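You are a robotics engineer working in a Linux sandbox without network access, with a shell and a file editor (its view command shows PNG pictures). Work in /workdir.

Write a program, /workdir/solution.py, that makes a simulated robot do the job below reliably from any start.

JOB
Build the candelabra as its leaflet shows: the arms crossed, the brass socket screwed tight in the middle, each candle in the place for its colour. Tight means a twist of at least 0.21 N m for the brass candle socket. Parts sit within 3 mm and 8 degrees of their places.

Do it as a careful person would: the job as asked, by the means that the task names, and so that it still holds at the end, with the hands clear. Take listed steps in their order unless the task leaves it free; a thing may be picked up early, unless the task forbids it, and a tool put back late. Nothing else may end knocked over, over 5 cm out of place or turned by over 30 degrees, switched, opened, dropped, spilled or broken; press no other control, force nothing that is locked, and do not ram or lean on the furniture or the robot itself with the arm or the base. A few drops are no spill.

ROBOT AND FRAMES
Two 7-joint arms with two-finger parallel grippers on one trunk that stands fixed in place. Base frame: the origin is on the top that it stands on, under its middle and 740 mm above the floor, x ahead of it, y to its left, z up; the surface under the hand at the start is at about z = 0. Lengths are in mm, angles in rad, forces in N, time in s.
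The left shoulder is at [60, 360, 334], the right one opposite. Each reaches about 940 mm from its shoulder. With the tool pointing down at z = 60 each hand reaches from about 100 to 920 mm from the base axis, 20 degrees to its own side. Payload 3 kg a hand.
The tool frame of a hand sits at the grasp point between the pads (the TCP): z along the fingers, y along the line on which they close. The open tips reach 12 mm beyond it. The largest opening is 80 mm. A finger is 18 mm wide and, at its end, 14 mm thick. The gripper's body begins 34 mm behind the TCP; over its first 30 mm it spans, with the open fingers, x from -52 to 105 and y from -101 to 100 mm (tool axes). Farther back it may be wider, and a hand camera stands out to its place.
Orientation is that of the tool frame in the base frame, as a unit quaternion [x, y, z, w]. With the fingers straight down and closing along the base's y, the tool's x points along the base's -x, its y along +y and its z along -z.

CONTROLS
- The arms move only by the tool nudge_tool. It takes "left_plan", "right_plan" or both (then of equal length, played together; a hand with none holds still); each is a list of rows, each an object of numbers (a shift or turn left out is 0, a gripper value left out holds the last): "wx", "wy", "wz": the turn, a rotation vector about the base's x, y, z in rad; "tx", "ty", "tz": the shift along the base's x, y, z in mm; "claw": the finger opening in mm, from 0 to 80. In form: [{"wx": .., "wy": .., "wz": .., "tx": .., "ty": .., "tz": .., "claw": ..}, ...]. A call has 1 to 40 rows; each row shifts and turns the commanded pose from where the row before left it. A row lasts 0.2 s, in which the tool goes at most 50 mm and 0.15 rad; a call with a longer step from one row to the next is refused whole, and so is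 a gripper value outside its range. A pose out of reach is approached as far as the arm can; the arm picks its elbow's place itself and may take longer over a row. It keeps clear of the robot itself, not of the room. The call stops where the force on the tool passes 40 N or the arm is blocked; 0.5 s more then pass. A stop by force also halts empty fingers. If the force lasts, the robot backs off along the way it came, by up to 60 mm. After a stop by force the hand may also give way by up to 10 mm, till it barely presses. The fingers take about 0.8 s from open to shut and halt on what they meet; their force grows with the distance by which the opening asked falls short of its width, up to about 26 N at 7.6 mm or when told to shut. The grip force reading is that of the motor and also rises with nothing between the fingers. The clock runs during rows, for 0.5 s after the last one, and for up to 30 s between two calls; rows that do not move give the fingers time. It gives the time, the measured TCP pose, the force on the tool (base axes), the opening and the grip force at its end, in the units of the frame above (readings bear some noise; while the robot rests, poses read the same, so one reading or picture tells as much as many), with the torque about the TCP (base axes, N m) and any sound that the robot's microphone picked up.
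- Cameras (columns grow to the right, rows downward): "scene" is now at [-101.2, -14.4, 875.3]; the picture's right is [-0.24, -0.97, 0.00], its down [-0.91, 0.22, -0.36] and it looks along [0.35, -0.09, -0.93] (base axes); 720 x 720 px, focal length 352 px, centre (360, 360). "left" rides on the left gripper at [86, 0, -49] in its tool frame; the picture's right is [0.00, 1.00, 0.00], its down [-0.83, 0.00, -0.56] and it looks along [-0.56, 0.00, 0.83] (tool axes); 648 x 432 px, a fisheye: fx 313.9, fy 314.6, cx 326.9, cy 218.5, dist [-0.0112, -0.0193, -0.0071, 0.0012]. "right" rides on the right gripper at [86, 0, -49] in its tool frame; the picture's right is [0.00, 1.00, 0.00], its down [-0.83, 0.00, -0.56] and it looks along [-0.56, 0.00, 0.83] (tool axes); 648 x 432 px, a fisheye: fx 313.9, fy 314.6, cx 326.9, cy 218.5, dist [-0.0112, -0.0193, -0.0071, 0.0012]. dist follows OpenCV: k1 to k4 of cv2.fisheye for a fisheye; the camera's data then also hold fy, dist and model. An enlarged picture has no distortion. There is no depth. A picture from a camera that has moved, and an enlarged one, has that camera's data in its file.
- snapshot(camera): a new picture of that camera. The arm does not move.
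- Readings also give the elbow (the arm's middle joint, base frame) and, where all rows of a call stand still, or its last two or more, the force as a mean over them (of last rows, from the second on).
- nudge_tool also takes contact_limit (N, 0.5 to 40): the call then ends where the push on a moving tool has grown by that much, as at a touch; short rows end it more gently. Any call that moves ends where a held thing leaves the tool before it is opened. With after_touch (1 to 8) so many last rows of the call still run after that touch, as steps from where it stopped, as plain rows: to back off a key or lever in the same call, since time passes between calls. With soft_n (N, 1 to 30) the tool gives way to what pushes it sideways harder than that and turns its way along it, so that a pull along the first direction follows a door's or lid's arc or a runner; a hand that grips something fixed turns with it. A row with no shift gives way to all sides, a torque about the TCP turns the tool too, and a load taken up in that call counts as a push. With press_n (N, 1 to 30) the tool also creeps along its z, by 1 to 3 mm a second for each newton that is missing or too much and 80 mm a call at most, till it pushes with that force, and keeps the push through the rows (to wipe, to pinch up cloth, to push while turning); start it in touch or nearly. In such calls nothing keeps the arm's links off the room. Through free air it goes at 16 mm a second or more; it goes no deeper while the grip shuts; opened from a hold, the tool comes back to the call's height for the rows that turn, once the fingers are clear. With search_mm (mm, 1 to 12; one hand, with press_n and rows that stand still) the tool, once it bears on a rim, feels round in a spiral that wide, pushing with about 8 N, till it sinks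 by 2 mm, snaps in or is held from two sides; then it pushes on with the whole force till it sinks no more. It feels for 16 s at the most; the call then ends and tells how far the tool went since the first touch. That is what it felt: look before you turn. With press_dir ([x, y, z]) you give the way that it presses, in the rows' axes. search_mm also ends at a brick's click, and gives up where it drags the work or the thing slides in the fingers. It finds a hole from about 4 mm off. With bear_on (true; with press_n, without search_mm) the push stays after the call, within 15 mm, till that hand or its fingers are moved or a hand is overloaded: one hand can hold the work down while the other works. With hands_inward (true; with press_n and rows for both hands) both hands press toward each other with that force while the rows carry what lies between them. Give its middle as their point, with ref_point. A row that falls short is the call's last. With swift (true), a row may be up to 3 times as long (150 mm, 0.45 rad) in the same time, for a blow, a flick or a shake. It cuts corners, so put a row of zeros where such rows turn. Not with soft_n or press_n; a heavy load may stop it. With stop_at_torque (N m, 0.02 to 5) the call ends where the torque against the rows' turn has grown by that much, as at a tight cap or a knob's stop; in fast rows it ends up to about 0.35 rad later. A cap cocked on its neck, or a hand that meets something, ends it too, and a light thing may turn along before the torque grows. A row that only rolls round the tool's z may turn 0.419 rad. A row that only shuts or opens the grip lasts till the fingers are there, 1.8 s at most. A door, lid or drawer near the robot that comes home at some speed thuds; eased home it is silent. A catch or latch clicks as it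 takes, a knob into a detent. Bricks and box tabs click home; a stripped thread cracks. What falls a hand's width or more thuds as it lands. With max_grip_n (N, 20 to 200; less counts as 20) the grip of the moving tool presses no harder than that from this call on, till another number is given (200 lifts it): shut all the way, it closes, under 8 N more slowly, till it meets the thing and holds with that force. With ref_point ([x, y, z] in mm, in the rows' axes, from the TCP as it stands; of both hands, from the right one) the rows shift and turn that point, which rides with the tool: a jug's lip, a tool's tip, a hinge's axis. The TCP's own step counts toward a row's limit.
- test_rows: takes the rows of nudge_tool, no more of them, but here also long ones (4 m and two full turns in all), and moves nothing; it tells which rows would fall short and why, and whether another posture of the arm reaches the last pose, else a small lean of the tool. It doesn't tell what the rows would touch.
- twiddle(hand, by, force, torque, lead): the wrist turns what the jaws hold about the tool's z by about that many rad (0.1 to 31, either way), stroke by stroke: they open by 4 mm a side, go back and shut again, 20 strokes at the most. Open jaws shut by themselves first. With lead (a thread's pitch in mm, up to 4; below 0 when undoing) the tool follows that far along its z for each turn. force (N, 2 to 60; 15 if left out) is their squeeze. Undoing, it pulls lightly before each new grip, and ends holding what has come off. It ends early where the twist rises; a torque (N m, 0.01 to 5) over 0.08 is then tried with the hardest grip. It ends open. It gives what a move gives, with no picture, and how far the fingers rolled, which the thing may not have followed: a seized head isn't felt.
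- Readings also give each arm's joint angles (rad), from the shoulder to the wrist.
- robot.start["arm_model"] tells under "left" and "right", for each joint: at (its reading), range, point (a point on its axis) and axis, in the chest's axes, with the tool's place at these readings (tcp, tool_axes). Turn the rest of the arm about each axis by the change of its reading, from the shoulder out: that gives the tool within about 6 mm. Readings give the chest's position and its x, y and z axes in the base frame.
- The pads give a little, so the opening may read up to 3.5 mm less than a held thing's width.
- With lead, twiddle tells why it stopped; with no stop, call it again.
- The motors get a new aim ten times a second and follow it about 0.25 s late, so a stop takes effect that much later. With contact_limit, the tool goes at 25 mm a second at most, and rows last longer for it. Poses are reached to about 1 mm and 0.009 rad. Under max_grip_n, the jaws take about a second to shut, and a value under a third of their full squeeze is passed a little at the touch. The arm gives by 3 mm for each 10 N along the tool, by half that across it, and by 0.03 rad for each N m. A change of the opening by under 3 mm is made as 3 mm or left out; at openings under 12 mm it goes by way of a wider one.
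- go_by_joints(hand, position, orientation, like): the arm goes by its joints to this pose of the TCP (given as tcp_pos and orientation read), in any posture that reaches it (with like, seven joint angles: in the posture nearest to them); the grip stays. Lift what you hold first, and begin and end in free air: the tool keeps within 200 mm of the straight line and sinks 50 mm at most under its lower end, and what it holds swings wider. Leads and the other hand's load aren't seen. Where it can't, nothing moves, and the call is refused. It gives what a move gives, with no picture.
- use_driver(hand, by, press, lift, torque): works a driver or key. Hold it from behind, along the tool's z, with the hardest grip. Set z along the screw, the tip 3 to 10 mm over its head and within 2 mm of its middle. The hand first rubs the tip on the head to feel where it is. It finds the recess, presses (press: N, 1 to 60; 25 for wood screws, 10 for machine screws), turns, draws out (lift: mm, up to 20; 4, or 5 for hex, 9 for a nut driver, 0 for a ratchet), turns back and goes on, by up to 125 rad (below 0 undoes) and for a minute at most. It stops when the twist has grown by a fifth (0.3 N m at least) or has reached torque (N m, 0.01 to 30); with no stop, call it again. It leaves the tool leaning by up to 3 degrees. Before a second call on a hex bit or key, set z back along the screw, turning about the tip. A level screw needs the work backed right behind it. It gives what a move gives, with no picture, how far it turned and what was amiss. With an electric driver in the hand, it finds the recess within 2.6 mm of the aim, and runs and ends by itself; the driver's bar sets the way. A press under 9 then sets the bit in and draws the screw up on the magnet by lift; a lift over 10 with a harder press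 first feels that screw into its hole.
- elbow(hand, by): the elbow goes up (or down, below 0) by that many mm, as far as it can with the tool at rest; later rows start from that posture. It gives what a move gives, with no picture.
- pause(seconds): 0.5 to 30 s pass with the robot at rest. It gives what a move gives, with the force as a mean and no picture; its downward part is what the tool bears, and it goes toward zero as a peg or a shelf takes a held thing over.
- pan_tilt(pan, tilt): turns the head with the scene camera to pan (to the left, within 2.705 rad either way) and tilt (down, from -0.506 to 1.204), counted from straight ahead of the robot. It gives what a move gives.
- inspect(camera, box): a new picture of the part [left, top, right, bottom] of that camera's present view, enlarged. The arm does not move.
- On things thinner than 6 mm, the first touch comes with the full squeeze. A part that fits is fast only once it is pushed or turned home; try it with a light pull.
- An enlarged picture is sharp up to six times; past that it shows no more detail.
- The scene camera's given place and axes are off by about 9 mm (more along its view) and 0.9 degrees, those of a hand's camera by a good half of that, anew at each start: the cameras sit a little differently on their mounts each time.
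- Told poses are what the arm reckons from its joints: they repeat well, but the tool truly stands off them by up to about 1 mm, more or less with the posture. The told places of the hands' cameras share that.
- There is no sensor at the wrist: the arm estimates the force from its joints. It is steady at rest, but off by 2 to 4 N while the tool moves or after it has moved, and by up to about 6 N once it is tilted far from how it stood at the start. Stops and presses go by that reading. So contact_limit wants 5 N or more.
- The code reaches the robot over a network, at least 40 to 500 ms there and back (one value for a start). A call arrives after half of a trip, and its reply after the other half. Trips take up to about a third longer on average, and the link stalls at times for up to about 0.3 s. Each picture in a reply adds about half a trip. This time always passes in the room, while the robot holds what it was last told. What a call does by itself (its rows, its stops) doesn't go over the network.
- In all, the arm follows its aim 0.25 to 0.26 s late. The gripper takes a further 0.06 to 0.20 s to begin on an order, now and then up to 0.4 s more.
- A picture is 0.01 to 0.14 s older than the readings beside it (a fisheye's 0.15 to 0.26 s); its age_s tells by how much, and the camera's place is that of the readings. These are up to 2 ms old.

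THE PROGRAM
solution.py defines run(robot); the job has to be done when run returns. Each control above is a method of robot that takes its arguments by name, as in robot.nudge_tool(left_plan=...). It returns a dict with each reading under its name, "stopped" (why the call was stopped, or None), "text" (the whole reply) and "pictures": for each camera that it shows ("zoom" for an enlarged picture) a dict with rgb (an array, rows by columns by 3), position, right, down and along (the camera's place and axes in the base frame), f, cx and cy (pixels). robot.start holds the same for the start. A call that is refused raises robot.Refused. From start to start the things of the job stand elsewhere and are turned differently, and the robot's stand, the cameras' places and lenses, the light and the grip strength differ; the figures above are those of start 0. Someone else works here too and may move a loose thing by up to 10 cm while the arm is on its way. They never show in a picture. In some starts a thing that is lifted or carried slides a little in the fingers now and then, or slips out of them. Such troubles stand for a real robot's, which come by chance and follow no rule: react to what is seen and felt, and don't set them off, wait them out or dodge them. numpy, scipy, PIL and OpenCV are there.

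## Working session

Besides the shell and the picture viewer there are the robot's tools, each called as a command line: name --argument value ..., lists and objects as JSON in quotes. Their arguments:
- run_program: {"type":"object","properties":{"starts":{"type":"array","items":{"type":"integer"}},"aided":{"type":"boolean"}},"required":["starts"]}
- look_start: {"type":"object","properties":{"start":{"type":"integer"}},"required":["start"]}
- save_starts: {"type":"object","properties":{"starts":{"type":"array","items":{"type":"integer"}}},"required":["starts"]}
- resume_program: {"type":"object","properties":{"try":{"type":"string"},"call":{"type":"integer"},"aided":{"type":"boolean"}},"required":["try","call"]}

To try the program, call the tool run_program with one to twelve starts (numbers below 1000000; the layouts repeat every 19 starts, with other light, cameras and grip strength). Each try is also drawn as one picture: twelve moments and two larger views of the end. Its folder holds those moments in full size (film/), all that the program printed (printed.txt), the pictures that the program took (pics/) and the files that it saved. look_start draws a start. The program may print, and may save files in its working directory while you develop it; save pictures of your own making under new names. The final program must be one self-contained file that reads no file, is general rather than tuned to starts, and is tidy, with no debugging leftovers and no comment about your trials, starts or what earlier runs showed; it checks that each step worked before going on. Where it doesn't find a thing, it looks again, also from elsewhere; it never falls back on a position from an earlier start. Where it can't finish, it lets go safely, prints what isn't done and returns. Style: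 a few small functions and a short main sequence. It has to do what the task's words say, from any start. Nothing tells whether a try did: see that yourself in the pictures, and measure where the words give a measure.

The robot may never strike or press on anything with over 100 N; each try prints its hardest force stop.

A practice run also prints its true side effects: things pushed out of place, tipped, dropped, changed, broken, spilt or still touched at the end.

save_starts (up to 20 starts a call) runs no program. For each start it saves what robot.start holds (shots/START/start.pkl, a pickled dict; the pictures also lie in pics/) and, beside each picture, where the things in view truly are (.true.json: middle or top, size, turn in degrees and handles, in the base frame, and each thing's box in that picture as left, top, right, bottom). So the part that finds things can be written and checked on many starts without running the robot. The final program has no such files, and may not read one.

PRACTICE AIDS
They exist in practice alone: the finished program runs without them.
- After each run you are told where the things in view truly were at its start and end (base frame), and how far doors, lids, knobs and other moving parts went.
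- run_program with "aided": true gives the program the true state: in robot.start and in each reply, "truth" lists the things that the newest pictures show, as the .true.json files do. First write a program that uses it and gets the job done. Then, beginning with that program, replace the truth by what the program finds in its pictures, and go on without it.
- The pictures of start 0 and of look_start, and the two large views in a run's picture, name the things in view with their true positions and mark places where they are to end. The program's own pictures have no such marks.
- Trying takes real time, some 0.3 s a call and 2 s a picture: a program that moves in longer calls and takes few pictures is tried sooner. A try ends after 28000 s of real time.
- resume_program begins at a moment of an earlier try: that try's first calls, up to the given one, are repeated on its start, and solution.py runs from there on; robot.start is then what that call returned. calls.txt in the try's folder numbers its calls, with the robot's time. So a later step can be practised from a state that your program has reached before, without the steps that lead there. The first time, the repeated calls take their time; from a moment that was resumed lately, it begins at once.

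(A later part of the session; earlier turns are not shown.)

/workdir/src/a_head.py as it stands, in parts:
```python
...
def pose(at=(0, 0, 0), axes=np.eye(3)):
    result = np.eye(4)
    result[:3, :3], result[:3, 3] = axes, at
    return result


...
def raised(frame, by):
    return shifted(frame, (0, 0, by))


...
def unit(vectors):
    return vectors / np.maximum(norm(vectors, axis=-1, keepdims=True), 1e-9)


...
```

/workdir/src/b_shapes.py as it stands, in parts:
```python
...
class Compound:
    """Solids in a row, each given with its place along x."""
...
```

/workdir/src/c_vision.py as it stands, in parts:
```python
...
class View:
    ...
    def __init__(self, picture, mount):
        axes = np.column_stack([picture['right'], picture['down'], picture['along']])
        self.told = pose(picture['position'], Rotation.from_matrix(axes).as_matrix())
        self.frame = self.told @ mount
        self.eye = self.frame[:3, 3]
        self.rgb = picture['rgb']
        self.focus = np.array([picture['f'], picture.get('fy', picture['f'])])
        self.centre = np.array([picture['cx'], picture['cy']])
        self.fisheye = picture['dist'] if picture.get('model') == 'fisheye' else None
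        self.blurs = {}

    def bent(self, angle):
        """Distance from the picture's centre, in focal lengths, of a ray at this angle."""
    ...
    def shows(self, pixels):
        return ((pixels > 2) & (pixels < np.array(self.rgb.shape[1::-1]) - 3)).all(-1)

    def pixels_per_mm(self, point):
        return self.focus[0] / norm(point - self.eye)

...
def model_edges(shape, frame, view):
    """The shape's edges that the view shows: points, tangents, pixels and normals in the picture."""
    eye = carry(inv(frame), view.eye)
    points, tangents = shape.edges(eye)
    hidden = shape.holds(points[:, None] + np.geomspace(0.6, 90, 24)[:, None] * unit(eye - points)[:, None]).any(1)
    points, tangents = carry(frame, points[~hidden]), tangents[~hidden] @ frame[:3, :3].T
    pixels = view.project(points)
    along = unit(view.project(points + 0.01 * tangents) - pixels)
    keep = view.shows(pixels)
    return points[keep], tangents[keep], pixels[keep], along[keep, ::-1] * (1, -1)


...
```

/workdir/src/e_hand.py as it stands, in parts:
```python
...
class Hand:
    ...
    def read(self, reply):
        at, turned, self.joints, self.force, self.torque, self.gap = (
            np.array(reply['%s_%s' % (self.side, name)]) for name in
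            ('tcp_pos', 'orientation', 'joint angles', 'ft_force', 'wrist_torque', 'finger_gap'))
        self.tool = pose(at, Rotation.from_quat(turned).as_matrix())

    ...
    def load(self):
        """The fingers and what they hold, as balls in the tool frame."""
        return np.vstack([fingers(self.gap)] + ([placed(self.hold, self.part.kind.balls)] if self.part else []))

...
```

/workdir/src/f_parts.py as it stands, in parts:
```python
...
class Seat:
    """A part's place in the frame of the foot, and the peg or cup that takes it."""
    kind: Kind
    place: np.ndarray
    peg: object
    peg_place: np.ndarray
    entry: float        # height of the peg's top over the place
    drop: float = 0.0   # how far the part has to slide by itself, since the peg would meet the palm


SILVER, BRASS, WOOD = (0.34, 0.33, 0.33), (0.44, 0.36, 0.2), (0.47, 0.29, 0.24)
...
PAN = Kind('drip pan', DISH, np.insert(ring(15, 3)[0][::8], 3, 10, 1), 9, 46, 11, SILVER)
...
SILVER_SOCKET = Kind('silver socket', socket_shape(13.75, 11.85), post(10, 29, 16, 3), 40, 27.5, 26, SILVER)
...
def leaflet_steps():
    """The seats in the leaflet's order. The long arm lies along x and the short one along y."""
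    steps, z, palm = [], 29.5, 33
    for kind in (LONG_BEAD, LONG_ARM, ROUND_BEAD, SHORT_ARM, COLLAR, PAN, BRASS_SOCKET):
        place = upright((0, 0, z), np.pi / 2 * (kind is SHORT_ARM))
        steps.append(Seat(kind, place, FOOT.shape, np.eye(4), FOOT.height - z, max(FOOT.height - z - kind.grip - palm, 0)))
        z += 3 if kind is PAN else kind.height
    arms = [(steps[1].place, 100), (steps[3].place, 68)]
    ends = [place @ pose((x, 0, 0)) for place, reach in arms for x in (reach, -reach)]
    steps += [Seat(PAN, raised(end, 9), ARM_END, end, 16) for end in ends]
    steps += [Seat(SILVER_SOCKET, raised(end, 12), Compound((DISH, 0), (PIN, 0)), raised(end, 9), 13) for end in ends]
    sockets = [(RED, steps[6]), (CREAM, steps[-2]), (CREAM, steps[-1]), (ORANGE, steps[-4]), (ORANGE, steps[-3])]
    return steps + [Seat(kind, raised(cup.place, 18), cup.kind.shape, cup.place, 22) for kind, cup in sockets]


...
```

```bash
cd /workdir; cat runs/014_start0/log.txt | cut -c1-600; ls runs/014_start0; tail -15 runs/014_start0/calls.txt | cut -c1-200
```

```text
 503    0.0| hold [ 365.14 -227.76  122.97] yaw 2.985 lean 0.006 [ 1.06  0.56  0.03  1.76 -0.02  0.83  0.42]
 504  659.1| twidd l by=12 force=15 torque=0.3 lead=1.25 -> [364.4, -227.8, 151.9] F [2.4, -0.4, 1.8] T [-0.11, 0.07, -0.1] gap 0.0 18.2 q [ 1.06  0.56  0.03  1.76 -0.02  0.83  0.42] STOPPED the jaws are shut, and hold nothing fingers rolled: 0.0 / strokes: 0 / stopped: the jaws are shut, and hold nothing
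 504  659.1| time: 659.1
left_tcp_pos: [364.4, -227.8, 151.9]
left_orientation: [0.335, 0.942, 0.001, -0.002]
left_ft_force: [2.4, -0.4, 1.8]
left_mean force: [2.49, -0.49, 1.91]
left_wrist_torque: [-0.11, 0.07, -0.1]
left_finger_gap: 0.0
left_finger_force: 18.2
left_joint angles: [1.063, 0.555, 0.033, 1.763, -0.023, 0.829, 0.424]
left_elbow: [173.1, 152.0, 558.9]
right_tcp_pos: [370.7, -794.8, 584.7]
right_orientation: [0.401, 0.783, -0.217, 0.423]
right_ft_force: [1.4, -1.0, 1.8]
right_mean force: [1.38, -1.03, 1.82]
right_wrist_torque: [0.27, 0.16, 0.07]
right_finger_gap: 38.2
right_finger_force: 0.0
right_joint angles: [-0.929, -0.501, -0.021, 2.351, -0.023, 0.3, 0.014]
right_elbow: [11.1, -298.2, 651.2]
chest position: [0.2, -0.1, 334.1]
chest axes: [[1.0, 0.0, 0.0], [0.0, 1.0, 0.0], [0.0, 0.0, 1.0]]
head pan, tilt: [-0.241, 1.201]
fingers rolled: 0.0
strokes: 0
stopped: the jaws are shut, and hold nothing
 504  659.1| {'stopped': 'the jaws are shut, and hold nothing', 'time': 659.1, 'chest position': [0.2, -0.1, 334.1], 'chest axes': [[1.0, 0.0, 0.0], [0.0, 1.0, 0.0], [0.0, 0.0, 1.0]], 'head pan, tilt': [-0.241, 1.201], 'fingers rolled': 0.0, 'strokes': 0}
 507  662.3| twidd l by=12 force=15 torque=0.3 lead=1.25 -> [364.4, -227.8, 151.9] F [2.4, -0.5, 1.9] T [-0.08, 0.06, -0.11] gap 0.0 18.3 q [ 1.06  0.56  0.03  1.76 -0.02  0.83  0.42] STOPPED the jaws are shut, and hold nothing fingers rolled: 0.0 / strokes: 0 / stopped: the jaws are shut, and hold nothing
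 507  662.3| time: 662.3
left_tcp_pos: [364.4, -227.8, 151.9]
left_orientation: [0.335, 0.942, 0.001, -0.002]
left_ft_force: [2.4, -0.5, 1.9]
left_mean force: [2.47, -0.5, 1.88]
left_wrist_torque: [-0.08, 0.06, -0.11]
left_finger_gap: 0.0
left_finger_force: 18.3
left_joint angles: [1.063, 0.555, 0.033, 1.763, -0.023, 0.829, 0.424]
left_elbow: [173.1, 152.0, 558.9]
right_tcp_pos: [370.7, -794.8, 584.7]
right_orientation: [0.401, 0.783, -0.217, 0.423]
right_ft_force: [1.3, -1.0, 1.8]
right_mean force: [1.35, -1.05, 1.83]
right_wrist_torque: [0.27, 0.14, 0.05]
right_finger_gap: 38.2
right_finger_force: 0.0
right_joint angles: [-0.929, -0.501, -0.021, 2.351, -0.023, 0.3, 0.014]
right_elbow: [11.1, -298.2, 651.2]
chest position: [0.2, -0.1, 334.1]
chest axes: [[1.0, 0.0, 0.0], [0.0, 1.0, 0.0], [0.0, 0.0, 1.0]]
head pan, tilt: [-0.241, 1.201]
fingers rolled: 0.0
strokes: 0
stopped: the jaws are shut, and hold nothing
 507  662.3| {'stopped': 'the jaws are shut, and hold nothing', 'time': 662.3, 'chest position': [0.2, -0.1, 334.1], 'chest axes': [[1.0, 0.0, 0.0], [0.0, 1.0, 0.0], [0.0, 0.0, 1.0]], 'head pan, tilt': [-0.241, 1.201], 'fingers rolled': 0.0, 'strokes': 0}
 510  665.5| twidd l by=12 force=15 torque=0.3 lead=1.25 -> [364.4, -227.8, 152.0] F [2.4, -0.5, 1.9] T [-0.1, 0.06, -0.11] gap 0.0 17.9 q [ 1.06  0.56  0.03  1.76 -0.02  0.83  0.42] STOPPED the jaws are shut, and hold nothing fingers rolled: 0.0 / strokes: 0 / stopped: the jaws are shut, and hold nothing
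 510  665.5| time: 665.5
left_tcp_pos: [364.4, -227.8, 152.0]
left_orientation: [0.335, 0.942, 0.001, -0.002]
left_ft_force: [2.4, -0.5, 1.9]
left_mean force: [2.46, -0.51, 1.89]
left_wrist_torque: [-0.1, 0.06, -0.11]
left_finger_gap: 0.0
left_finger_force: 17.9
left_joint angles: [1.063, 0.555, 0.033, 1.763, -0.023, 0.829, 0.424]
left_elbow: [173.1, 152.0, 558.9]
right_tcp_pos: [370.7, -794.8, 584.7]
right_orientation: [0.401, 0.783, -0.217, 0.423]
right_ft_force: [1.4, -1.0, 1.8]
right_mean force: [1.31, -1.03, 1.81]
right_wrist_torque: [0.27, 0.18, 0.06]
right_finger_gap: 38.2
right_finger_force: 0.1
right_joint angles: [-0.929, -0.501, -0.021, 2.351, -0.023, 0.3, 0.014]
right_elbow: [11.1, -298.2, 651.2]
chest position: [0.2, -0.1, 334.1]
chest axes: [[1.0, 0.0, 0.0], [0.0, 1.0, 0.0], [0.0, 0.0, 1.0]]
head pan, tilt: [-0.241, 1.201]
fingers rolled: 0.0
strokes: 0
stopped: the jaws are shut, and hold nothing
 510  665.5| {'stopped': 'the jaws are shut, and hold nothing', 'time': 665.5, 'chest position': [0.2, -0.1, 334.1], 'chest axes': [[1.0, 0.0, 0.0], [0.0, 1.0, 0.0], [0.0, 0.0, 1.0]], 'head pan, tilt': [-0.241, 1.201], 'fingers rolled': 0.0, 'strokes': 0}
 513  668.7| twidd l by=12 force=15 torque=0.3 lead=1.25 -> [364.4, -227.8, 152.0] F [2.4, -0.5, 1.9] T [-0.09, 0.06, -0.1] gap 0.0 18.0 q [ 1.06  0.56  0.03  1.76 -0.02  0.83  0.42] STOPPED the jaws are shut, and hold nothing fingers rolled: 0.0 / strokes: 0 / stopped: the jaws are shut, and hold nothing
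 513  668.7| time: 668.7
left_tcp_pos: [364.4, -227.8, 152.0]
left_orientation: [0.335, 0.942, 0.001, -0.002]
left_ft_force: [2.4, -0.5, 1.9]
left_mean force: [2.46, -0.52, 1.91]
left_wrist_torque: [-0.09, 0.06, -0.1]
left_finger_gap: 0.0
left_finger_force: 18.0
left_joint angles: [1.063, 0.555, 0.033, 1.763, -0.023, 0.829, 0.424]
left_elbow: [173.1, 152.0, 558.9]
right_tcp_pos: [370.7, -794.8, 584.7]
right_orientation: [0.401, 0.783, -0.217, 0.423]
right_ft_force: [1.3, -1.0, 1.8]
right_mean force: [1.29, -1.01, 1.8]
right_wrist_torque: [0.28, 0.16, 0.07]
right_finger_gap: 38.2
right_finger_force: 0.1
right_joint angles: [-0.929, -0.501, -0.021, 2.351, -0.023, 0.3, 0.014]
right_elbow: [11.1, -298.2, 651.2]
chest position: [0.2, -0.1, 334.1]
chest axes: [[1.0, 0.0, 0.0], [0.0, 1.0, 0.0], [0.0, 0.0, 1.0]]
head pan, tilt: [-0.241, 1.201]
fingers rolled: 0.0
strokes: 0
stopped: the jaws are shut, and hold nothing
 513  668.7| {'stopped': 'the jaws are shut, and hold nothing', 'time': 668.7, 'chest position': [0.2, -0.1, 334.1], 'chest axes': [[1.0, 0.0, 0.0], [0.0, 1.0, 0.0], [0.0, 0.0, 1.0]], 'head pan, tilt': [-0.241, 1.201], 'fingers rolled': 0.0, 'strokes': 0}
 515  669.7| CHECKPOINT 515 screwed
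 515  669.7| real 507 cpu 1
calls.txt
ck
film
film.png
log.pkl
log.txt
pics
printed.txt
solution.py
501 654.4 s nudge_tool
502 655.3 s nudge_tool
503 657.1 s nudge_tool
504 659.1 s twiddle
505 660.2 s pause
506 660.2 s snapshot
507 662.3 s twiddle
508 663.4 s pause
509 663.4 s snapshot
510 665.5 s twiddle
511 666.5 s pause
512 666.6 s snapshot
513 668.7 s twiddle
514 669.7 s pause
515 669.8 s snapshot
```

View /workdir/runs/014_start0/film.png

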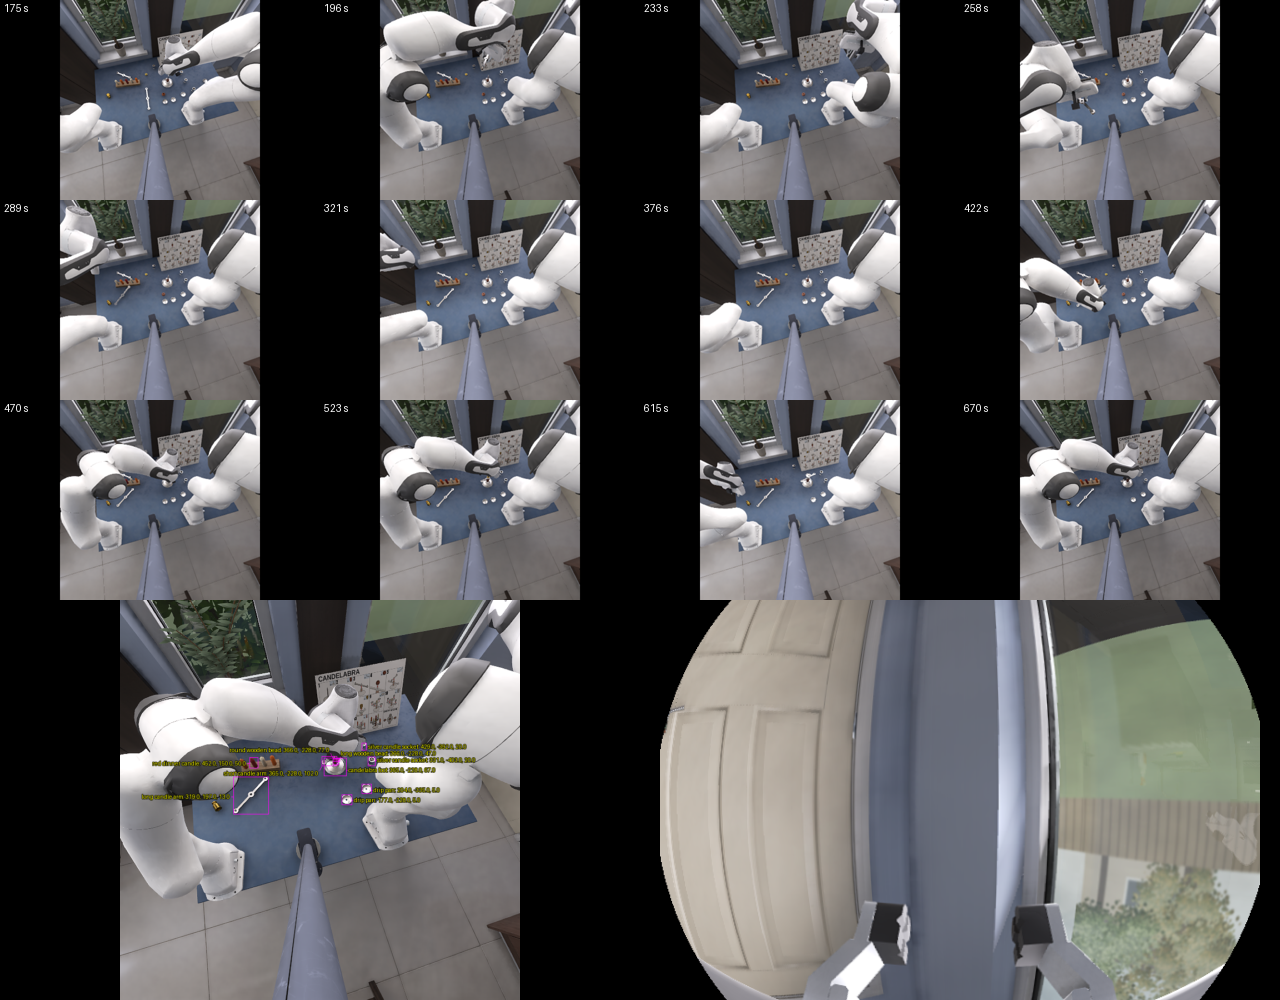

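```bash
cd /workdir; grep -nE "blob|tint|candles_in|PRINT|track_foot|CHECK" runs/013_start0/log.txt | sed 's/  */ /g' | cut -c1-170 | head -120
```

```text
1: 130 0.0| CHECKPOINT 130 long arm
12: 141 191.7| PRINT Setback: the long arm slipped out of the fingers
15: 145 197.1| fit track_foot peg pic 145 [ 365.13 -227.68 -0.71] yaw 0.367 lean 0.000 moved [-0.12 0.02 -0.71] seen 0.58
17: 149 201.2| blob [257.18 8.5 ] [0.34 0.33 0.33] ('long arm', '[254.6 -0.19 0. ] yaw 3.079 lean 0.000', '0.58')
18: 150 201.2| blob [370.26 344.98] [0.45 0.37 0.18] ('brass socket', '[349. 338.35 15. ] yaw 0.291 lean 1.571', '0.53')
19: 151 201.2| blob [509.81 -42.39] [0.43 0.35 0.21] ('brass collar', '[513.98 -45.25 0. ] yaw 0.000 lean 0.000', '0.58')
22: 158 212.2| blob [ 5.38 10.86] [0.34 0.33 0.33] None
23: 159 212.2| blob [461.68 148.29] [0.41 0.33 0.26] ('rack', '[452.55 149.91 0. ] yaw 1.441 lean 0.000', '0.83')
24: 160 212.2| fit candles_in ORANGE pic 160 [441.22 58.34 4.27] yaw 1.441 lean 0.000 moved [ 0.56 -0.34 -0.73] seen 0.39
25: 160 212.2| tint [0.57 0.28 0.15]
26: 160 212.2| fit candles_in ORANGE pic 160 [446.91 104.12 4.45] yaw 1.441 lean 0.000 moved [ 0.31 -0.18 -0.55] seen 0.45
27: 160 212.2| tint [0.37 0.34 0.3 ]
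28: 160 212.2| fit candles_in ORANGE pic 160 [452.27 149.56 4.94] yaw 1.441 lean 0.000 moved [-0.28 -0.35 -0.06] seen 0.37
29: 160 212.2| tint [0.56 0.21 0.22]
30: 160 212.2| fit candles_in ORANGE pic 160 [459.32 195.57 4.1 ] yaw 1.441 lean 0.000 moved [ 0.82 0.04 -0.9 ] seen 0.42
31: 160 212.2| tint [0.58 0.28 0.14]
32: 160 212.2| fit candles_in ORANGE pic 160 [464.89 241.42 4.28] yaw 1.441 lean 0.000 moved [ 0.45 0.28 -0.72] seen 0.52
33: 160 212.2| tint [0.37 0.34 0.3 ]
34: 160 212.2| blob [-8.61 -3.18] [0.34 0.33 0.33] None
39: 167 224.1| blob [ 214.82 -452.24] [0.36 0.33 0.31] ('silver socket', '[ 219.86 -440.12 0. ] yaw 0.000 lean 0.000', '0.56')
40: 168 224.1| blob [ 204.91 -334.79] [0.35 0.33 0.32] ('drip pan', '[ 203.69 -334.81 0. ] yaw -0.000 lean 0.000', '0.80')
41: 169 224.1| blob [ 284.98 -593.84] [0.35 0.33 0.33] ('drip pan', '[ 285.41 -599.56 0. ] yaw 0.000 lean 0.000', '0.75')
42: 170 224.1| blob [ 179.08 -229.06] [0.35 0.33 0.32] ('drip pan', '[ 176.95 -227.42 0. ] yaw 0.000 lean 0.000', '0.79')
43: 171 224.1| blob [ 180.97 -151.25] [0.35 0.33 0.32] ('drip pan', '[ 178.93 -147.87 0. ] yaw 0.000 lean 0.000', '0.79')
44: 172 224.1| blob [ 332.6 -411.86] [0.35 0.33 0.32] ('silver socket', '[ 330.98 -402.11 0. ] yaw -0.000 lean 0.000', '0.64')
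45: 173 224.1| blob [ 250.4 -155.24] [0.49 0.29 0.22] ('round bead', '[ 250.31 -153.27 0. ] yaw -0.000 lean 0.000', '0.70')
46: 174 224.1| blob [ 436.14 -401.14] [0.35 0.33 0.32] ('silver socket', '[ 428.73 -391.27 0. ] yaw -0.000 lean 0.000', '0.63')
47: 175 224.1| blob [ 591.88 -136.51] [0.35 0.33 0.32] ('silver socket', '[ 575.33 -141.73 0. ] yaw 0.000 lean 0.000', '0.65')
49: 179 234.3| blob [ 87.35 -487.43] [0.35 0.33 0.32] ('drip pan', '[ 86.23 -487.6 0. ] yaw 0.000 lean 0.000', '0.82')
51: 183 239.5| blob [ 6.81 -11.76] [0.35 0.33 0.33] None
52: 184 239.5| blob [-9.9 5.56] [0.35 0.32 0.33] None
59: 197 258.6| blob [ 3.6 26.95] [0.34 0.33 0.33] None
60: 197 258.6| blob [-0.88 13.07] [0.34 0.33 0.33] None
64: 202 268.1| blob [ 99.5 -300.35] [0.34 0.33 0.33] None
65: 202 268.1| blob [ 43.74 -280.69] [0.34 0.33 0.33] None
71: 214 284.7| blob [562.59 183.51] [0.33 0.33 0.33] ('short arm', '[566.86 180.26 0. ] yaw 0.904 lean 0.000', '0.47')
81: 225 299.8| PRINT Setback: the place for the long arm is not where it was
83: 228 304.2| fit track_foot peg pic 228 [ 365.22 -227.98 -0.69] yaw 0.367 lean 0.000 moved [ 0.09 -0.3 -0.69] seen 0.25
87: 233 313.4| fit track_foot peg pic 233 [ 365.41 -227.31 -0.75] yaw 0.367 lean 0.000 moved [ 0.29 0.36 -0.75] seen 0.57
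98: 246 333.7| blob [252.89 83.95] [0.34 0.33 0.32] ('long arm', '[249.37 79.11 0. ] yaw 0.008 lean 0.000', '0.56')
99: 247 333.7| blob [369.05 344.78] [0.45 0.37 0.18] ('brass socket', '[349.13 338.22 15. ] yaw 0.291 lean 1.571', '0.53')
102: 254 343.2| blob [ 5.28 11.39] [0.34 0.33 0.33] None
103: 255 343.2| blob [-12.76 -4.91] [0.34 0.33 0.33] None
108: 262 354.2| blob [ 215.36 -451.87] [0.36 0.33 0.31] ('silver socket', '[ 220.09 -440.35 0. ] yaw -0.000 lean 0.000', '0.59')
109: 263 354.2| blob [ 284.35 -594.01] [0.35 0.33 0.33] ('drip pan', '[ 285.59 -599.75 -0. ] yaw 0.000 lean 0.000', '0.74')
110: 264 354.2| blob [ 205.68 -334.54] [0.35 0.33 0.32] ('drip pan', '[ 203.95 -335.02 0. ] yaw -0.000 lean 0.000', '0.78')
111: 265 354.2| blob [ 179.36 -229.23] [0.35 0.33 0.32] ('drip pan', '[ 177.21 -227.59 0. ] yaw 0.000 lean 0.000', '0.82')
112: 266 354.2| blob [ 180.67 -151.82] [0.35 0.33 0.32] ('drip pan', '[ 179.2 -148.02 0. ] yaw 0.000 lean 0.000', '0.80')
113: 267 354.2| blob [ 332.49 -412.04] [0.35 0.33 0.32] ('silver socket', '[ 331.24 -402.31 0. ] yaw -0.000 lean 0.000', '0.64')
114: 268 354.2| blob [ 250.72 -155.52] [0.49 0.29 0.23] ('round bead', '[ 250.6 -153.39 -0. ] yaw 0.000 lean 0.000', '0.65')
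115: 269 354.2| blob [ 436.69 -401.22] [0.35 0.33 0.32] ('silver socket', '[ 428.92 -391.58 0. ] yaw -0.000 lean 0.000', '0.61')
116: 270 354.2| blob [ 592.98 -136.71] [0.36 0.33 0.32] ('silver socket', '[ 575.61 -142.03 0. ] yaw 0.000 lean 0.000', '0.65')
118: 274 363.2| blob [ 87.52 -487.91] [0.35 0.33 0.32] ('drip pan', '[ 86.15 -487.53 0. ] yaw 0.000 lean 0.000', '0.80')
120: 278 368.4| blob [ 7.26 -10.89] [0.35 0.33 0.33] None
121: 279 368.4| blob [-12.11 7.05] [0.35 0.32 0.33] None
126: 286 380.5| blob [454.36 147.26] [0.41 0.33 0.26] ('rack', '[452.29 149.08 0. ] yaw 1.441 lean 0.000', '0.74')
127: 287 380.5| fit candles_in ORANGE pic 287 [440.3 57.12 4.87] yaw 1.441 lean 0.000 moved [-0.03 -0.74 -0.13] seen 0.37
128: 287 380.5| tint [0.57 0.29 0.14]
129: 287 380.5| fit candles_in ORANGE pic 287 [446.48 103.2 4.83] yaw 1.441 lean 0.000 moved [ 0.17 -0.27 -0.17] seen 0.42
130: 287 380.5| tint [0.36 0.34 0.3 ]
131: 287 380.5| fit candles_in ORANGE pic 287 [451.71 148.72 4.72] yaw 1.441 lean 0.000 moved [-0.57 -0.37 -0.28] seen 0.37
132: 287 380.5| tint [0.58 0.21 0.21]
133: 287 380.5| fit candles_in ORANGE pic 287 [458.58 195. 4.67] yaw 1.441 lean 0.000 moved [ 0.32 0.3 -0.33] seen 0.30
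134: 287 380.5| tint [0.57 0.29 0.14]
135: 287 380.5| fit candles_in ORANGE pic 287 [464.29 240.31 4.76] yaw 1.441 lean 0.000 moved [ 0.05 0.01 -0.24] seen 0.39
136: 287 380.5| tint [0.36 0.34 0.3 ]
137: 288 380.5| blob [511.17 -43.76] [0.44 0.35 0.21] ('brass collar', '[514.06 -45.42 0. ] yaw 0.000 lean 0.000', '0.59')
140: 295 389.8| blob [ 4.33 25.79] [0.34 0.33 0.33] None
144: 301 399.7| blob [ 45.2 -279.81] [0.34 0.33 0.33] None
150: 313 416.3| blob [561.98 184.68] [0.33 0.33 0.33] ('short arm', '[566.69 180.46 0. ] yaw 0.904 lean 0.000', '0.50')
171: 335 447.4| CHECKPOINT 335 round bead
193: 358 476.8| CHECKPOINT 358 short arm
212: 378 501.8| CHECKPOINT 378 brass collar
230: 397 525.0| CHECKPOINT 397 drip pan
251: 419 548.7| CHECKPOINT 419 brass socket
256: 424 557.0| PRINT Setback: the brass socket is not where it was
259: 428 564.4| fit track_foot peg pic 428 [ 365.11 -227.85 -0.67] yaw 0.367 lean 0.000 moved [-0.3 -0.53 -0.67] seen 0.38
262: 435 571.6| blob [387.32 435.69] [0.46 0.36 0.17] ('brass socket', '[368.07 449.66 15. ] yaw -0.638 lean 1.571', '0.55')
264: 439 576.6| blob [ 5.04 11.62] [0.34 0.33 0.33] None
265: 439 576.6| blob [-10.3 -4.06] [0.34 0.33 0.33] None
270: 446 587.3| blob [ 214.71 -452.28] [0.36 0.33 0.31] ('silver socket', '[ 219.88 -440.47 0. ] yaw 0.000 lean 0.000', '0.57')
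271: 447 587.3| blob [ 284.49 -593.92] [0.35 0.33 0.33] ('drip pan', '[ 285.38 -599.92 0. ] yaw -0.000 lean 0.000', '0.74')
272: 448 587.3| blob [ 205.02 -334.96] [0.35 0.33 0.32] ('drip pan', '[ 203.63 -335.15 0. ] yaw -0.000 lean 0.000', '0.81')
273: 449 587.3| blob [ 179.35 -229.36] [0.35 0.33 0.32] ('drip pan', '[ 176.96 -227.68 0. ] yaw 0.000 lean 0.000', '0.81')
274: 450 587.3| blob [ 332.46 -412.1 ] [0.35 0.33 0.32] ('silver socket', '[ 330.93 -402.39 0. ] yaw -0.000 lean 0.000', '0.64')
275: 451 587.3| blob [ 435.95 -401.55] [0.35 0.33 0.32] ('silver socket', '[ 428.62 -391.6 0. ] yaw -0.000 lean 0.000', '0.57')
276: 452 587.3| blob [ 591.6 -136.44] [0.35 0.33 0.32] ('silver socket', '[ 575.21 -142.02 -0. ] yaw 0.000 lean 0.000', '0.61')
278: 456 594.0| blob [ 123.75 -354.02] [0.34 0.33 0.33] None
279: 457 594.0| blob [ 87.29 -487.52] [0.35 0.33 0.32] ('drip pan', '[ 86.22 -487.8 0. ] yaw 0.000 lean 0.000', '0.81')
281: 461 599.3| blob [ 5.96 -10.42] [0.35 0.33 0.33] None
282: 462 599.3| blob [-10.54 4.94] [0.35 0.32 0.33] None
287: 469 610.1| blob [454.36 148.02] [0.4 0.33 0.27] ('rack', '[452.15 149.3 0. ] yaw 1.440 lean 0.000', '0.73')
288: 470 610.1| fit candles_in ORANGE pic 470 [440.11 57.35 4.87] yaw 1.440 lean 0.000 moved [-0.03 -0.73 -0.13] seen 0.37
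289: 470 610.1| tint [0.57 0.29 0.14]
290: 470 610.1| fit candles_in ORANGE pic 470 [446.43 103.42 4.66] yaw 1.440 lean 0.000 moved [ 0.28 -0.27 -0.34] seen 0.47
291: 470 610.1| tint [0.36 0.34 0.3 ]
292: 470 610.1| fit candles_in ORANGE pic 470 [451.44 148.87 4.73] yaw 1.440 lean 0.000 moved [-0.71 -0.43 -0.27] seen 0.34
293: 470 610.1| tint [0.59 0.2 0.21]
294: 470 610.1| fit candles_in ORANGE pic 470 [458.44 195.08 4.67] yaw 1.440 lean 0.000 moved [ 0.28 0.17 -0.33] seen 0.30
295: 470 610.1| tint [0.57 0.29 0.14]
296: 470 610.1| fit candles_in ORANGE pic 470 [463.71 240.3 4.85] yaw 1.440 lean 0.000 moved [-0.45 -0.21 -0.15] seen 0.40
297: 470 610.1| tint [0.36 0.34 0.3 ]
328: 503 660.0| CHECKPOINT 503 screw
```

```bash
cd /workdir; cat dev/tr.py dev/load.py dev/mont.py; ls shots/4 shots/4/pics; python -c "
import json,glob
for f in glob.glob('shots/4/pics/*.true.json'):
    d=json.load(open(f));print(f,type(d),len(d));print(json.dumps(d)[:900])
"; cat dev/t10.py
```

```text
import json,glob,numpy as np
def truth(s):
    T={}
    for f in glob.glob(f'/workdir/shots/{s%19}/pics/*.true.json'):
        for t in json.load(open(f))['things']: T[t['name'],tuple(t['centre'])]=t
    return list(T.values())
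def nearest(s,p):
    T=truth(s);d=[np.hypot(*(np.array(t['centre'])-p)[:2]) for t in T];k=int(np.argmin(d));return T[k],d[k]
import glob,sys,pickle,numpy as np,cv2,types
sys.path.insert(0,'/workdir/dev')
from mont import mont
np.set_printoptions(suppress=True,precision=2,linewidth=170)
for f in sorted(glob.glob('/workdir/src/*.py')): exec(compile(open(f).read(),f,'exec'),globals())
def overlay(view,items,size=None,crop=None):
    im=view.rgb.copy()
    for (shape,frame),col in zip(items,[(0,255,0),(255,0,255),(255,255,0),(0,255,255)]*9):
        for u in model_edges(shape,frame,view)[2]: cv2.circle(im,(int(u[0]*16),int(u[1]*16)),24,col,-1,cv2.LINE_AA,4)
    return im
def mountof(m): return pose(m[:3],turn(m[3:]))
def log(run):
    L=pickle.load(open(glob.glob('/workdir/runs/%s*/log.pkl'%run)[0],'rb'))
    for l in L:
        l['pic']['rgb']=cv2.imdecode(l['pic']['jpg'],1);v=View(l['pic'],np.eye(4));l['mount']=inv(v.told)@l['frame'];l['view']=View(l['pic'],l['mount'])
    return L
import sys,pickle,cv2,numpy as np
def mont(ims,cols,size=None,out='/workdir/dev/a.png'):
    if size: ims=[cv2.resize(im,(size,int(size*im.shape[0]/im.shape[1])),interpolation=cv2.INTER_AREA) for im in ims]
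    H=max(i.shape[0] for i in ims);W=max(i.shape[1] for i in ims)
    rows=(len(ims)+cols-1)//cols;m=np.zeros((rows*H,cols*W,3),np.uint8)
    for k,im in enumerate(ims): m[k//cols*H:k//cols*H+im.shape[0],k%cols*W:k%cols*W+im.shape[1]]=im
    cv2.imwrite(out,m[...,::-1])
if __name__=='__main__':
    L=pickle.load(open(sys.argv[1]+'/log.pkl','rb'))
    mont([l['pic']['rgb'] for l in L if l['tag'] in sys.argv[4:]],int(sys.argv[2]),int(sys.argv[3]))
shots/4:
pics
start.pkl

shots/4/pics:
000_left.json
000_left.png
000_left.true.json
000_right.json
000_right.png
000_right.true.json
000_scene.json
000_scene.png
000_scene.true.json
shots/4/pics/000_scene.true.json <class 'dict'> 2
{"time_s": 0.0, "things": [{"name": "candelabra foot", "centre": [546.0, -77.0, 67.0], "size": [110.0, 110.0, 134.0], "yaw": 93.0, "tilt": 0, "foot_top_z": [0.0, 134.0], "box": [328, 342, 356, 377]}, {"name": "long wooden bead", "centre": [566.0, 175.0, 17.0], "size": [26.0, 26.0, 34.0], "yaw": -135.0, "tilt": 0, "foot_top_z": [0.0, 34.0], "box": [270, 362, 278, 372]}, {"name": "long candle arm", "centre": [173.0, 4.0, 13.0], "size": [224.0, 27.0, 25.0], "yaw": -83.0, "tilt": 0, "foot_top_z": [0.0, 25.0], "box": [295, 453, 368, 482]}, {"name": "round wooden bead", "centre": [200.0, -154.0, 13.0], "size": [33.0, 33.0, 26.0], "yaw": -93.0, "tilt": 0, "foot_top_z": [0.0, 26.0], "box": [376, 443, 387, 454]}, {"name": "short candle arm", "centre": [320.0, 298.0, 13.0], "size": [160.0, 27.0, 25.0], "yaw": 99.0, "tilt": 0, "foot_top_z": [0.0, 25.0], "box": [209, 426, 261, 448]}, {"name": "brass
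shots/4/pics/000_right.true.json <class 'dict'> 2
{"time_s": 0.0, "things": [{"name": "candelabra foot", "centre": [546.0, -77.0, 67.0], "size": [110.0, 110.0, 134.0], "yaw": 93.0, "tilt": 0, "foot_top_z": [0.0, 134.0], "box": [499, 49, 625, 168]}, {"name": "long wooden bead", "centre": [566.0, 175.0, 17.0], "size": [26.0, 26.0, 34.0], "yaw": -135.0, "tilt": 0, "foot_top_z": [0.0, 34.0], "box": [632, 140, 652, 166]}, {"name": "long candle arm", "centre": [173.0, 4.0, 13.0], "size": [224.0, 27.0, 25.0], "yaw": -83.0, "tilt": 0, "foot_top_z": [0.0, 25.0]}, {"name": "round wooden bead", "centre": [200.0, -154.0, 13.0], "size": [33.0, 33.0, 26.0], "yaw": -93.0, "tilt": 0, "foot_top_z": [0.0, 26.0]}, {"name": "short candle arm", "centre": [320.0, 298.0, 13.0], "size": [160.0, 27.0, 25.0], "yaw": 99.0, "tilt": 0, "foot_top_z": [0.0, 25.0]}, {"name": "brass collar", "centre": [393.0, 304.0, 6.0], "size": [24.0, 24.0, 12.0], "yaw": 145.0, "tilt
shots/4/pics/000_left.true.json <class 'dict'> 2
{"time_s": 0.0, "things": [{"name": "candelabra foot", "centre": [546.0, -77.0, 67.0], "size": [110.0, 110.0, 134.0], "yaw": 93.0, "tilt": 0, "foot_top_z": [0.0, 134.0], "box": [44, 109, 141, 211]}, {"name": "long wooden bead", "centre": [566.0, 175.0, 17.0], "size": [26.0, 26.0, 34.0], "yaw": -135.0, "tilt": 0, "foot_top_z": [0.0, 34.0], "box": [268, 148, 293, 180]}, {"name": "long candle arm", "centre": [173.0, 4.0, 13.0], "size": [224.0, 27.0, 25.0], "yaw": -83.0, "tilt": 0, "foot_top_z": [0.0, 25.0]}, {"name": "round wooden bead", "centre": [200.0, -154.0, 13.0], "size": [33.0, 33.0, 26.0], "yaw": -93.0, "tilt": 0, "foot_top_z": [0.0, 26.0]}, {"name": "short candle arm", "centre": [320.0, 298.0, 13.0], "size": [160.0, 27.0, 25.0], "yaw": 99.0, "tilt": 0, "foot_top_z": [0.0, 25.0], "box":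 [318, -80, 487, -19]}, {"name": "brass collar", "centre": [393.0, 304.0, 6.0], "size": [24.0, 24.
from load import *
from tr import *
import time
ims=[]
for s in (0,17,1,4):
  for l in log('011_start%d'%s):
    if l['tag']!='over' or l['side']!='right': continue
    for M in (np.eye(4),np.load('mR%d.npy'%s)):
        v=View(l['pic'],M);t=time.time();r=find_leaflet(v)
        if r: print(s,l['k'],r[0][:3,3],difference(np.eye(4),r[0])[3:]*1000,'%.2f'%r[1],'%.1fs'%(time.time()-t))
    if r and l['k']==0: ims.append(overlay(v,[(LEAFLET,r[0]),(Sheet(425,2*SLANT),r[0])]))
mont(ims,2)
```

```bash
cd /workdir; python - <<'EOF'
import re
def sub(f,a,b):
    s=open(f).read(); assert s.count(a)==1,(f,a,s.count(a)); open(f,'w').write(s.replace(a,b))
# hiders
sub('src/c_vision.py',"""        self.blurs = {}
""","""        self.blurs = {}
        self.cover = np.zeros((0, 4))
""")
sub('src/c_vision.py',"""    def pixels_per_mm(self, point):""","""    def covered(self, points):
        \"\"\"Marks the points that lie in or behind a ball of the cover.\"\"\"
        rays, centres = unit(points - self.eye), self.cover[:, :3] - self.eye
        depth = np.clip(rays @ centres.T, 0, norm(points - self.eye, axis=1, keepdims=True))
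        return (norm(depth[..., None] * rays[:, None] - centres, axis=2) < self.cover[:, 3]).any(1)

    def pixels_per_mm(self, point):""")
sub('src/c_vision.py',"keep = view.shows(pixels)\n","keep = view.shows(pixels) & ~view.covered(points)\n")
sub('src/f_parts.py','''    drop: float = 0.0   # how far the part has to slide by itself, since the peg would meet the palm
''','''    drop: float = 0.0   # how far the part has to slide by itself, since the peg would meet the palm
    arm: object = None  # the seat of the arm that carries this one
''')
s=open('src/f_parts.py').read()
a=s.index("    arms = [(steps[1]");b=s.index("STEPS = ")
s=s[:a]+'''    ends = [(arm, arm.place @ pose((x, 0, 0))) for arm, reach in ((steps[1], 100), (steps[3], 68)) for x in (reach, -reach)]
    steps += [Seat(PAN, raised(end, 9), ARM_END, end, 16, arm=arm) for arm, end in ends]
    steps += [Seat(SILVER_SOCKET, raised(end, 12), Compound((DISH, 0), (PIN, 0)), raised(end, 9), 13, arm=arm) for arm, end in ends]
    cups = [(RED, steps[6]), (CREAM, steps[-2]), (CREAM, steps[-1]), (ORANGE, steps[-4]), (ORANGE, steps[-3])]
    return steps + [Seat(kind, raised(cup.place, 18), cup.kind.shape, cup.place, 22, arm=cup.arm) for kind, cup in cups]


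'''+s[b:]
s=s.replace("steps, z, palm = [], 29.5, 33","steps, z, palm = [], 29.9, 33")
open('src/f_parts.py','w').write(s)
EOF
sed -n 1,30p runs/013_start0/log.txt | cut -c1-200 | head -5; grep -E "measure_peg|measure_hold|put_on|locate" runs/013_start0/log.txt | sed 's/  */ /g' | cut -c1-160
```

```text
 130    0.0| CHECKPOINT 130 long arm
 131  176.3| nudge l rows=1 by=[0 0 0 0 0 0] claw=44.0 -> [371.2, 794.0, 584.7] F [1.0, -2.6, 1.5] T [0.12, -0.19, -0.02] gap 43.9 0.1   
 132  178.2| go_by r position=[517.4, -486.36, 362.06] -> [517.1, -486.9, 362.6] F [0.3, 0.6, 0.5] T [-0.07, 0.27, -0.05] gap 38.2 0.1 q [-0.29 -0.45  0.02  2.63  0.02  0.46  0.01]  
 133  180.0| go_by r position=[370.72, -794.5, 584.69] -> [370.5, -794.6, 584.8] F [1.9, -0.7, 1.6] T [0.19, 0.28, -0.04] gap 38.2 0.0 q [-0.93 -0.5  -0.02  2.35 -0.02  0.3   0.01]  
 134  182.5| go_by l position=[597.96, 324.8, 299.08] -> [598.5, 323.5, 298.7] F [1.6, 1.7, 0.8] T [-0.15, 0.14, -0.08] gap 43.9 0.0 q [ 0.06 -0.14  0.01  2.51 -0.01  0.27  0.24]  
 137 185.9| fit locate LONG_ARM pic 137 [252.89 0.41 -0.05] yaw 3.028 lean 0.000 moved [-0.28 0.26 -0.05] seen 0.65
 218 290.6| fit locate LONG_ARM pic 218 [255.41 -0.41 0.33] yaw 3.068 lean 0.000 moved [ 0.82 -0.23 0.33] seen 0.71
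 225 299.8| fit measure_peg FOOT pic 225 [ 365.15 -227.7 0.15] yaw 0.367 lean 0.001 moved [ 0.03 -0.02 0.15] seen 0.17
 317 423.1| fit locate LONG_ARM pic 317 [249.05 79.03 0.14] yaw 0.006 lean 0.000 moved [-0.32 -0.08 0.14] seen 0.57
 324 433.7| fit measure_peg FOOT pic 324 [ 364.72 -227.53 0.07] yaw 0.378 lean 0.002 moved [-0.69 -0.21 0.07] seen 0.55
 326 435.4| fit measure_hold LONG_ARM pic 326 [ 363.93 -227.16 157.92] yaw -2.788 lean 0.001 moved [-0.2 0.06 -3.94] seen 0.45
 327 435.4| refine measure_peg FOOT [ 364.72 -227.54 0.23] yaw 0.381 lean 0.003 moved [ 0.01 -0.01 0.16] seen 0.56
 335 447.4| fit put_on LONG_ARM pic 335 [ 365.29 -227.99 64.15] yaw -2.770 lean 0.006 moved [ 0.15 -0.59 0.42] seen 0.63
 340 453.9| fit locate ROUND_BEAD pic 340 [ 249.99 -153.28 -0.12] yaw 0.000 lean 0.000 moved [-0.61 0.1 -0.12] seen 0.81
 347 462.6| fit measure_peg FOOT pic 347 [ 365.15 -227.4 -0.29] yaw 0.339 lean 0.001 moved [-0.26 -0.09 -0.29] seen 0.51
 349 464.4| fit measure_hold ROUND_BEAD pic 349 [ 365.01 -226.46 161.92] yaw 0.627 lean 0.000 moved [ 0.21 0.52 -0.12] seen 0.76
 350 464.4| refine measure_peg FOOT [ 365.15 -227.42 -0.12] yaw 0.306 lean 0.001 moved [ 0. -0.02 0.17] seen 0.56
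 358 476.8| fit put_on ROUND_BEAD pic 358 [ 365.13 -227.53 73.32] yaw 0.626 lean 0.002 moved [ 0.09 -0.07 0.93] seen 0.52
 361 480.2| fit locate SHORT_ARM pic 361 [566.31 179.95 0.02] yaw 0.901 lean 0.000 moved [-0.38 -0.51 0.02] seen 0.57
 368 489.9| fit measure_peg FOOT pic 368 [ 365.09 -227.81 -0.03] yaw 0.350 lean 0.002 moved [-0.33 -0.49 -0.03] seen 0.46
 370 491.7| fit measure_hold SHORT_ARM pic 370 [ 364.17 -227.26 161.94] yaw -1.202 lean 0.005 moved [ 0.2 0.37 -0.14] seen 0.64
 371 491.7| refine measure_peg FOOT [ 365.09 -227.79 0.02] yaw 0.326 lean 0.002 moved [0. 0.02 0.05] seen 0.49
 378 501.8| fit put_on SHORT_ARM pic 378 [ 364.86 -227.61 99.25] yaw -1.242 lean 0.003 moved [-0.07 -0.09 0.73] seen 0.54
 382 506.2| fit locate COLLAR pic 382 [513.43 -45.05 0.16] yaw 0.000 lean 0.000 moved [-0.63 0.37 0.16] seen 0.88
 389 515.4| fit measure_peg FOOT pic 389 [ 365.06 -227.83 -0.2 ] yaw 0.363 lean 0.002 moved [-0.35 -0.51 -0.2 ] seen 0.36
 391 517.1| fit measure_hold COLLAR pic 391 [ 365.44 -228.15 161.49] yaw -0.941 lean 0.002 moved [ 0.63 -0.74 -0.55] seen 0.56
 392 517.1| refine measure_peg FOOT [ 365.06 -227.79 -0.25] yaw 0.356 lean 0.002 moved [-0. 0.03 -0.05] seen 0.41
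 397 525.0| fit put_on COLLAR pic 397 [ 364.15 -227.02 108.52] yaw -0.941 lean 0.002 moved [-0.61 0.67 1.27] seen 0.73
 402 530.5| fit locate PAN pic 402 [ 178.86 -147.42 0.02] yaw 0.000 lean 0.000 moved [-0.34 0.6 0.02] seen 0.81
 409 539.0| fit measure_peg FOOT pic 409 [ 365.05 -227.87 -0.01] yaw 0.359 lean 0.002 moved [-0.36 -0.56 -0.01] seen 0.40
 411 540.8| fit measure_hold PAN pic 411 [ 365.41 -228.44 162.1 ] yaw 0.104 lean 0.001 moved [ 0.67 -0.14 -0.31] seen 0.73
 412 540.8| refine measure_peg FOOT [ 365.06 -227.89 0.06] yaw 0.350 lean 0.003 moved [ 0.01 -0.01 0.07] seen 0.41
 419 548.7| fit put_on PAN pic 419 [ 365. -227.79 120.21] yaw 0.104 lean 0.001 moved [-0.18 -0.3 0.65] seen 0.74
 424 557.0| fit locate BRASS_SOCKET pic 424 [343.53 331.22 15. ] yaw 0.211 lean 1.571 moved [-5.6 -7. -0. ] seen 0.00
 473 619.1| fit locate BRASS_SOCKET pic 473 [368.36 449.56 14.23] yaw -0.636 lean 1.571 moved [ 0.29 -0.1 -0.77] seen 0.66
 488 641.9| fit locate BRASS_SOCKET pic 488 [390.41 400.79 -0.03] yaw 2.880 lean 0.000 moved [ 0.41 0.79 -0.03] seen 0.77
 496 653.0| fit measure_peg FOOT pic 496 [ 365.02 -227.76 -0.24] yaw 0.363 lean 0.001 moved [-0.09 0.08 -0.24] seen 0.37
 498 654.7| fit measure_hold BRASS_SOCKET pic 498 [ 365.29 -228.19 162.09] yaw 2.985 lean 0.004 moved [ 0.45 -0.2 -0.2 ] seen 0.81
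 499 654.7| refine measure_peg FOOT [ 365. -227.77 -0.09] yaw 0.350 lean 0.002 moved [-0.02 -0.01 0.15] seen 0.32
```

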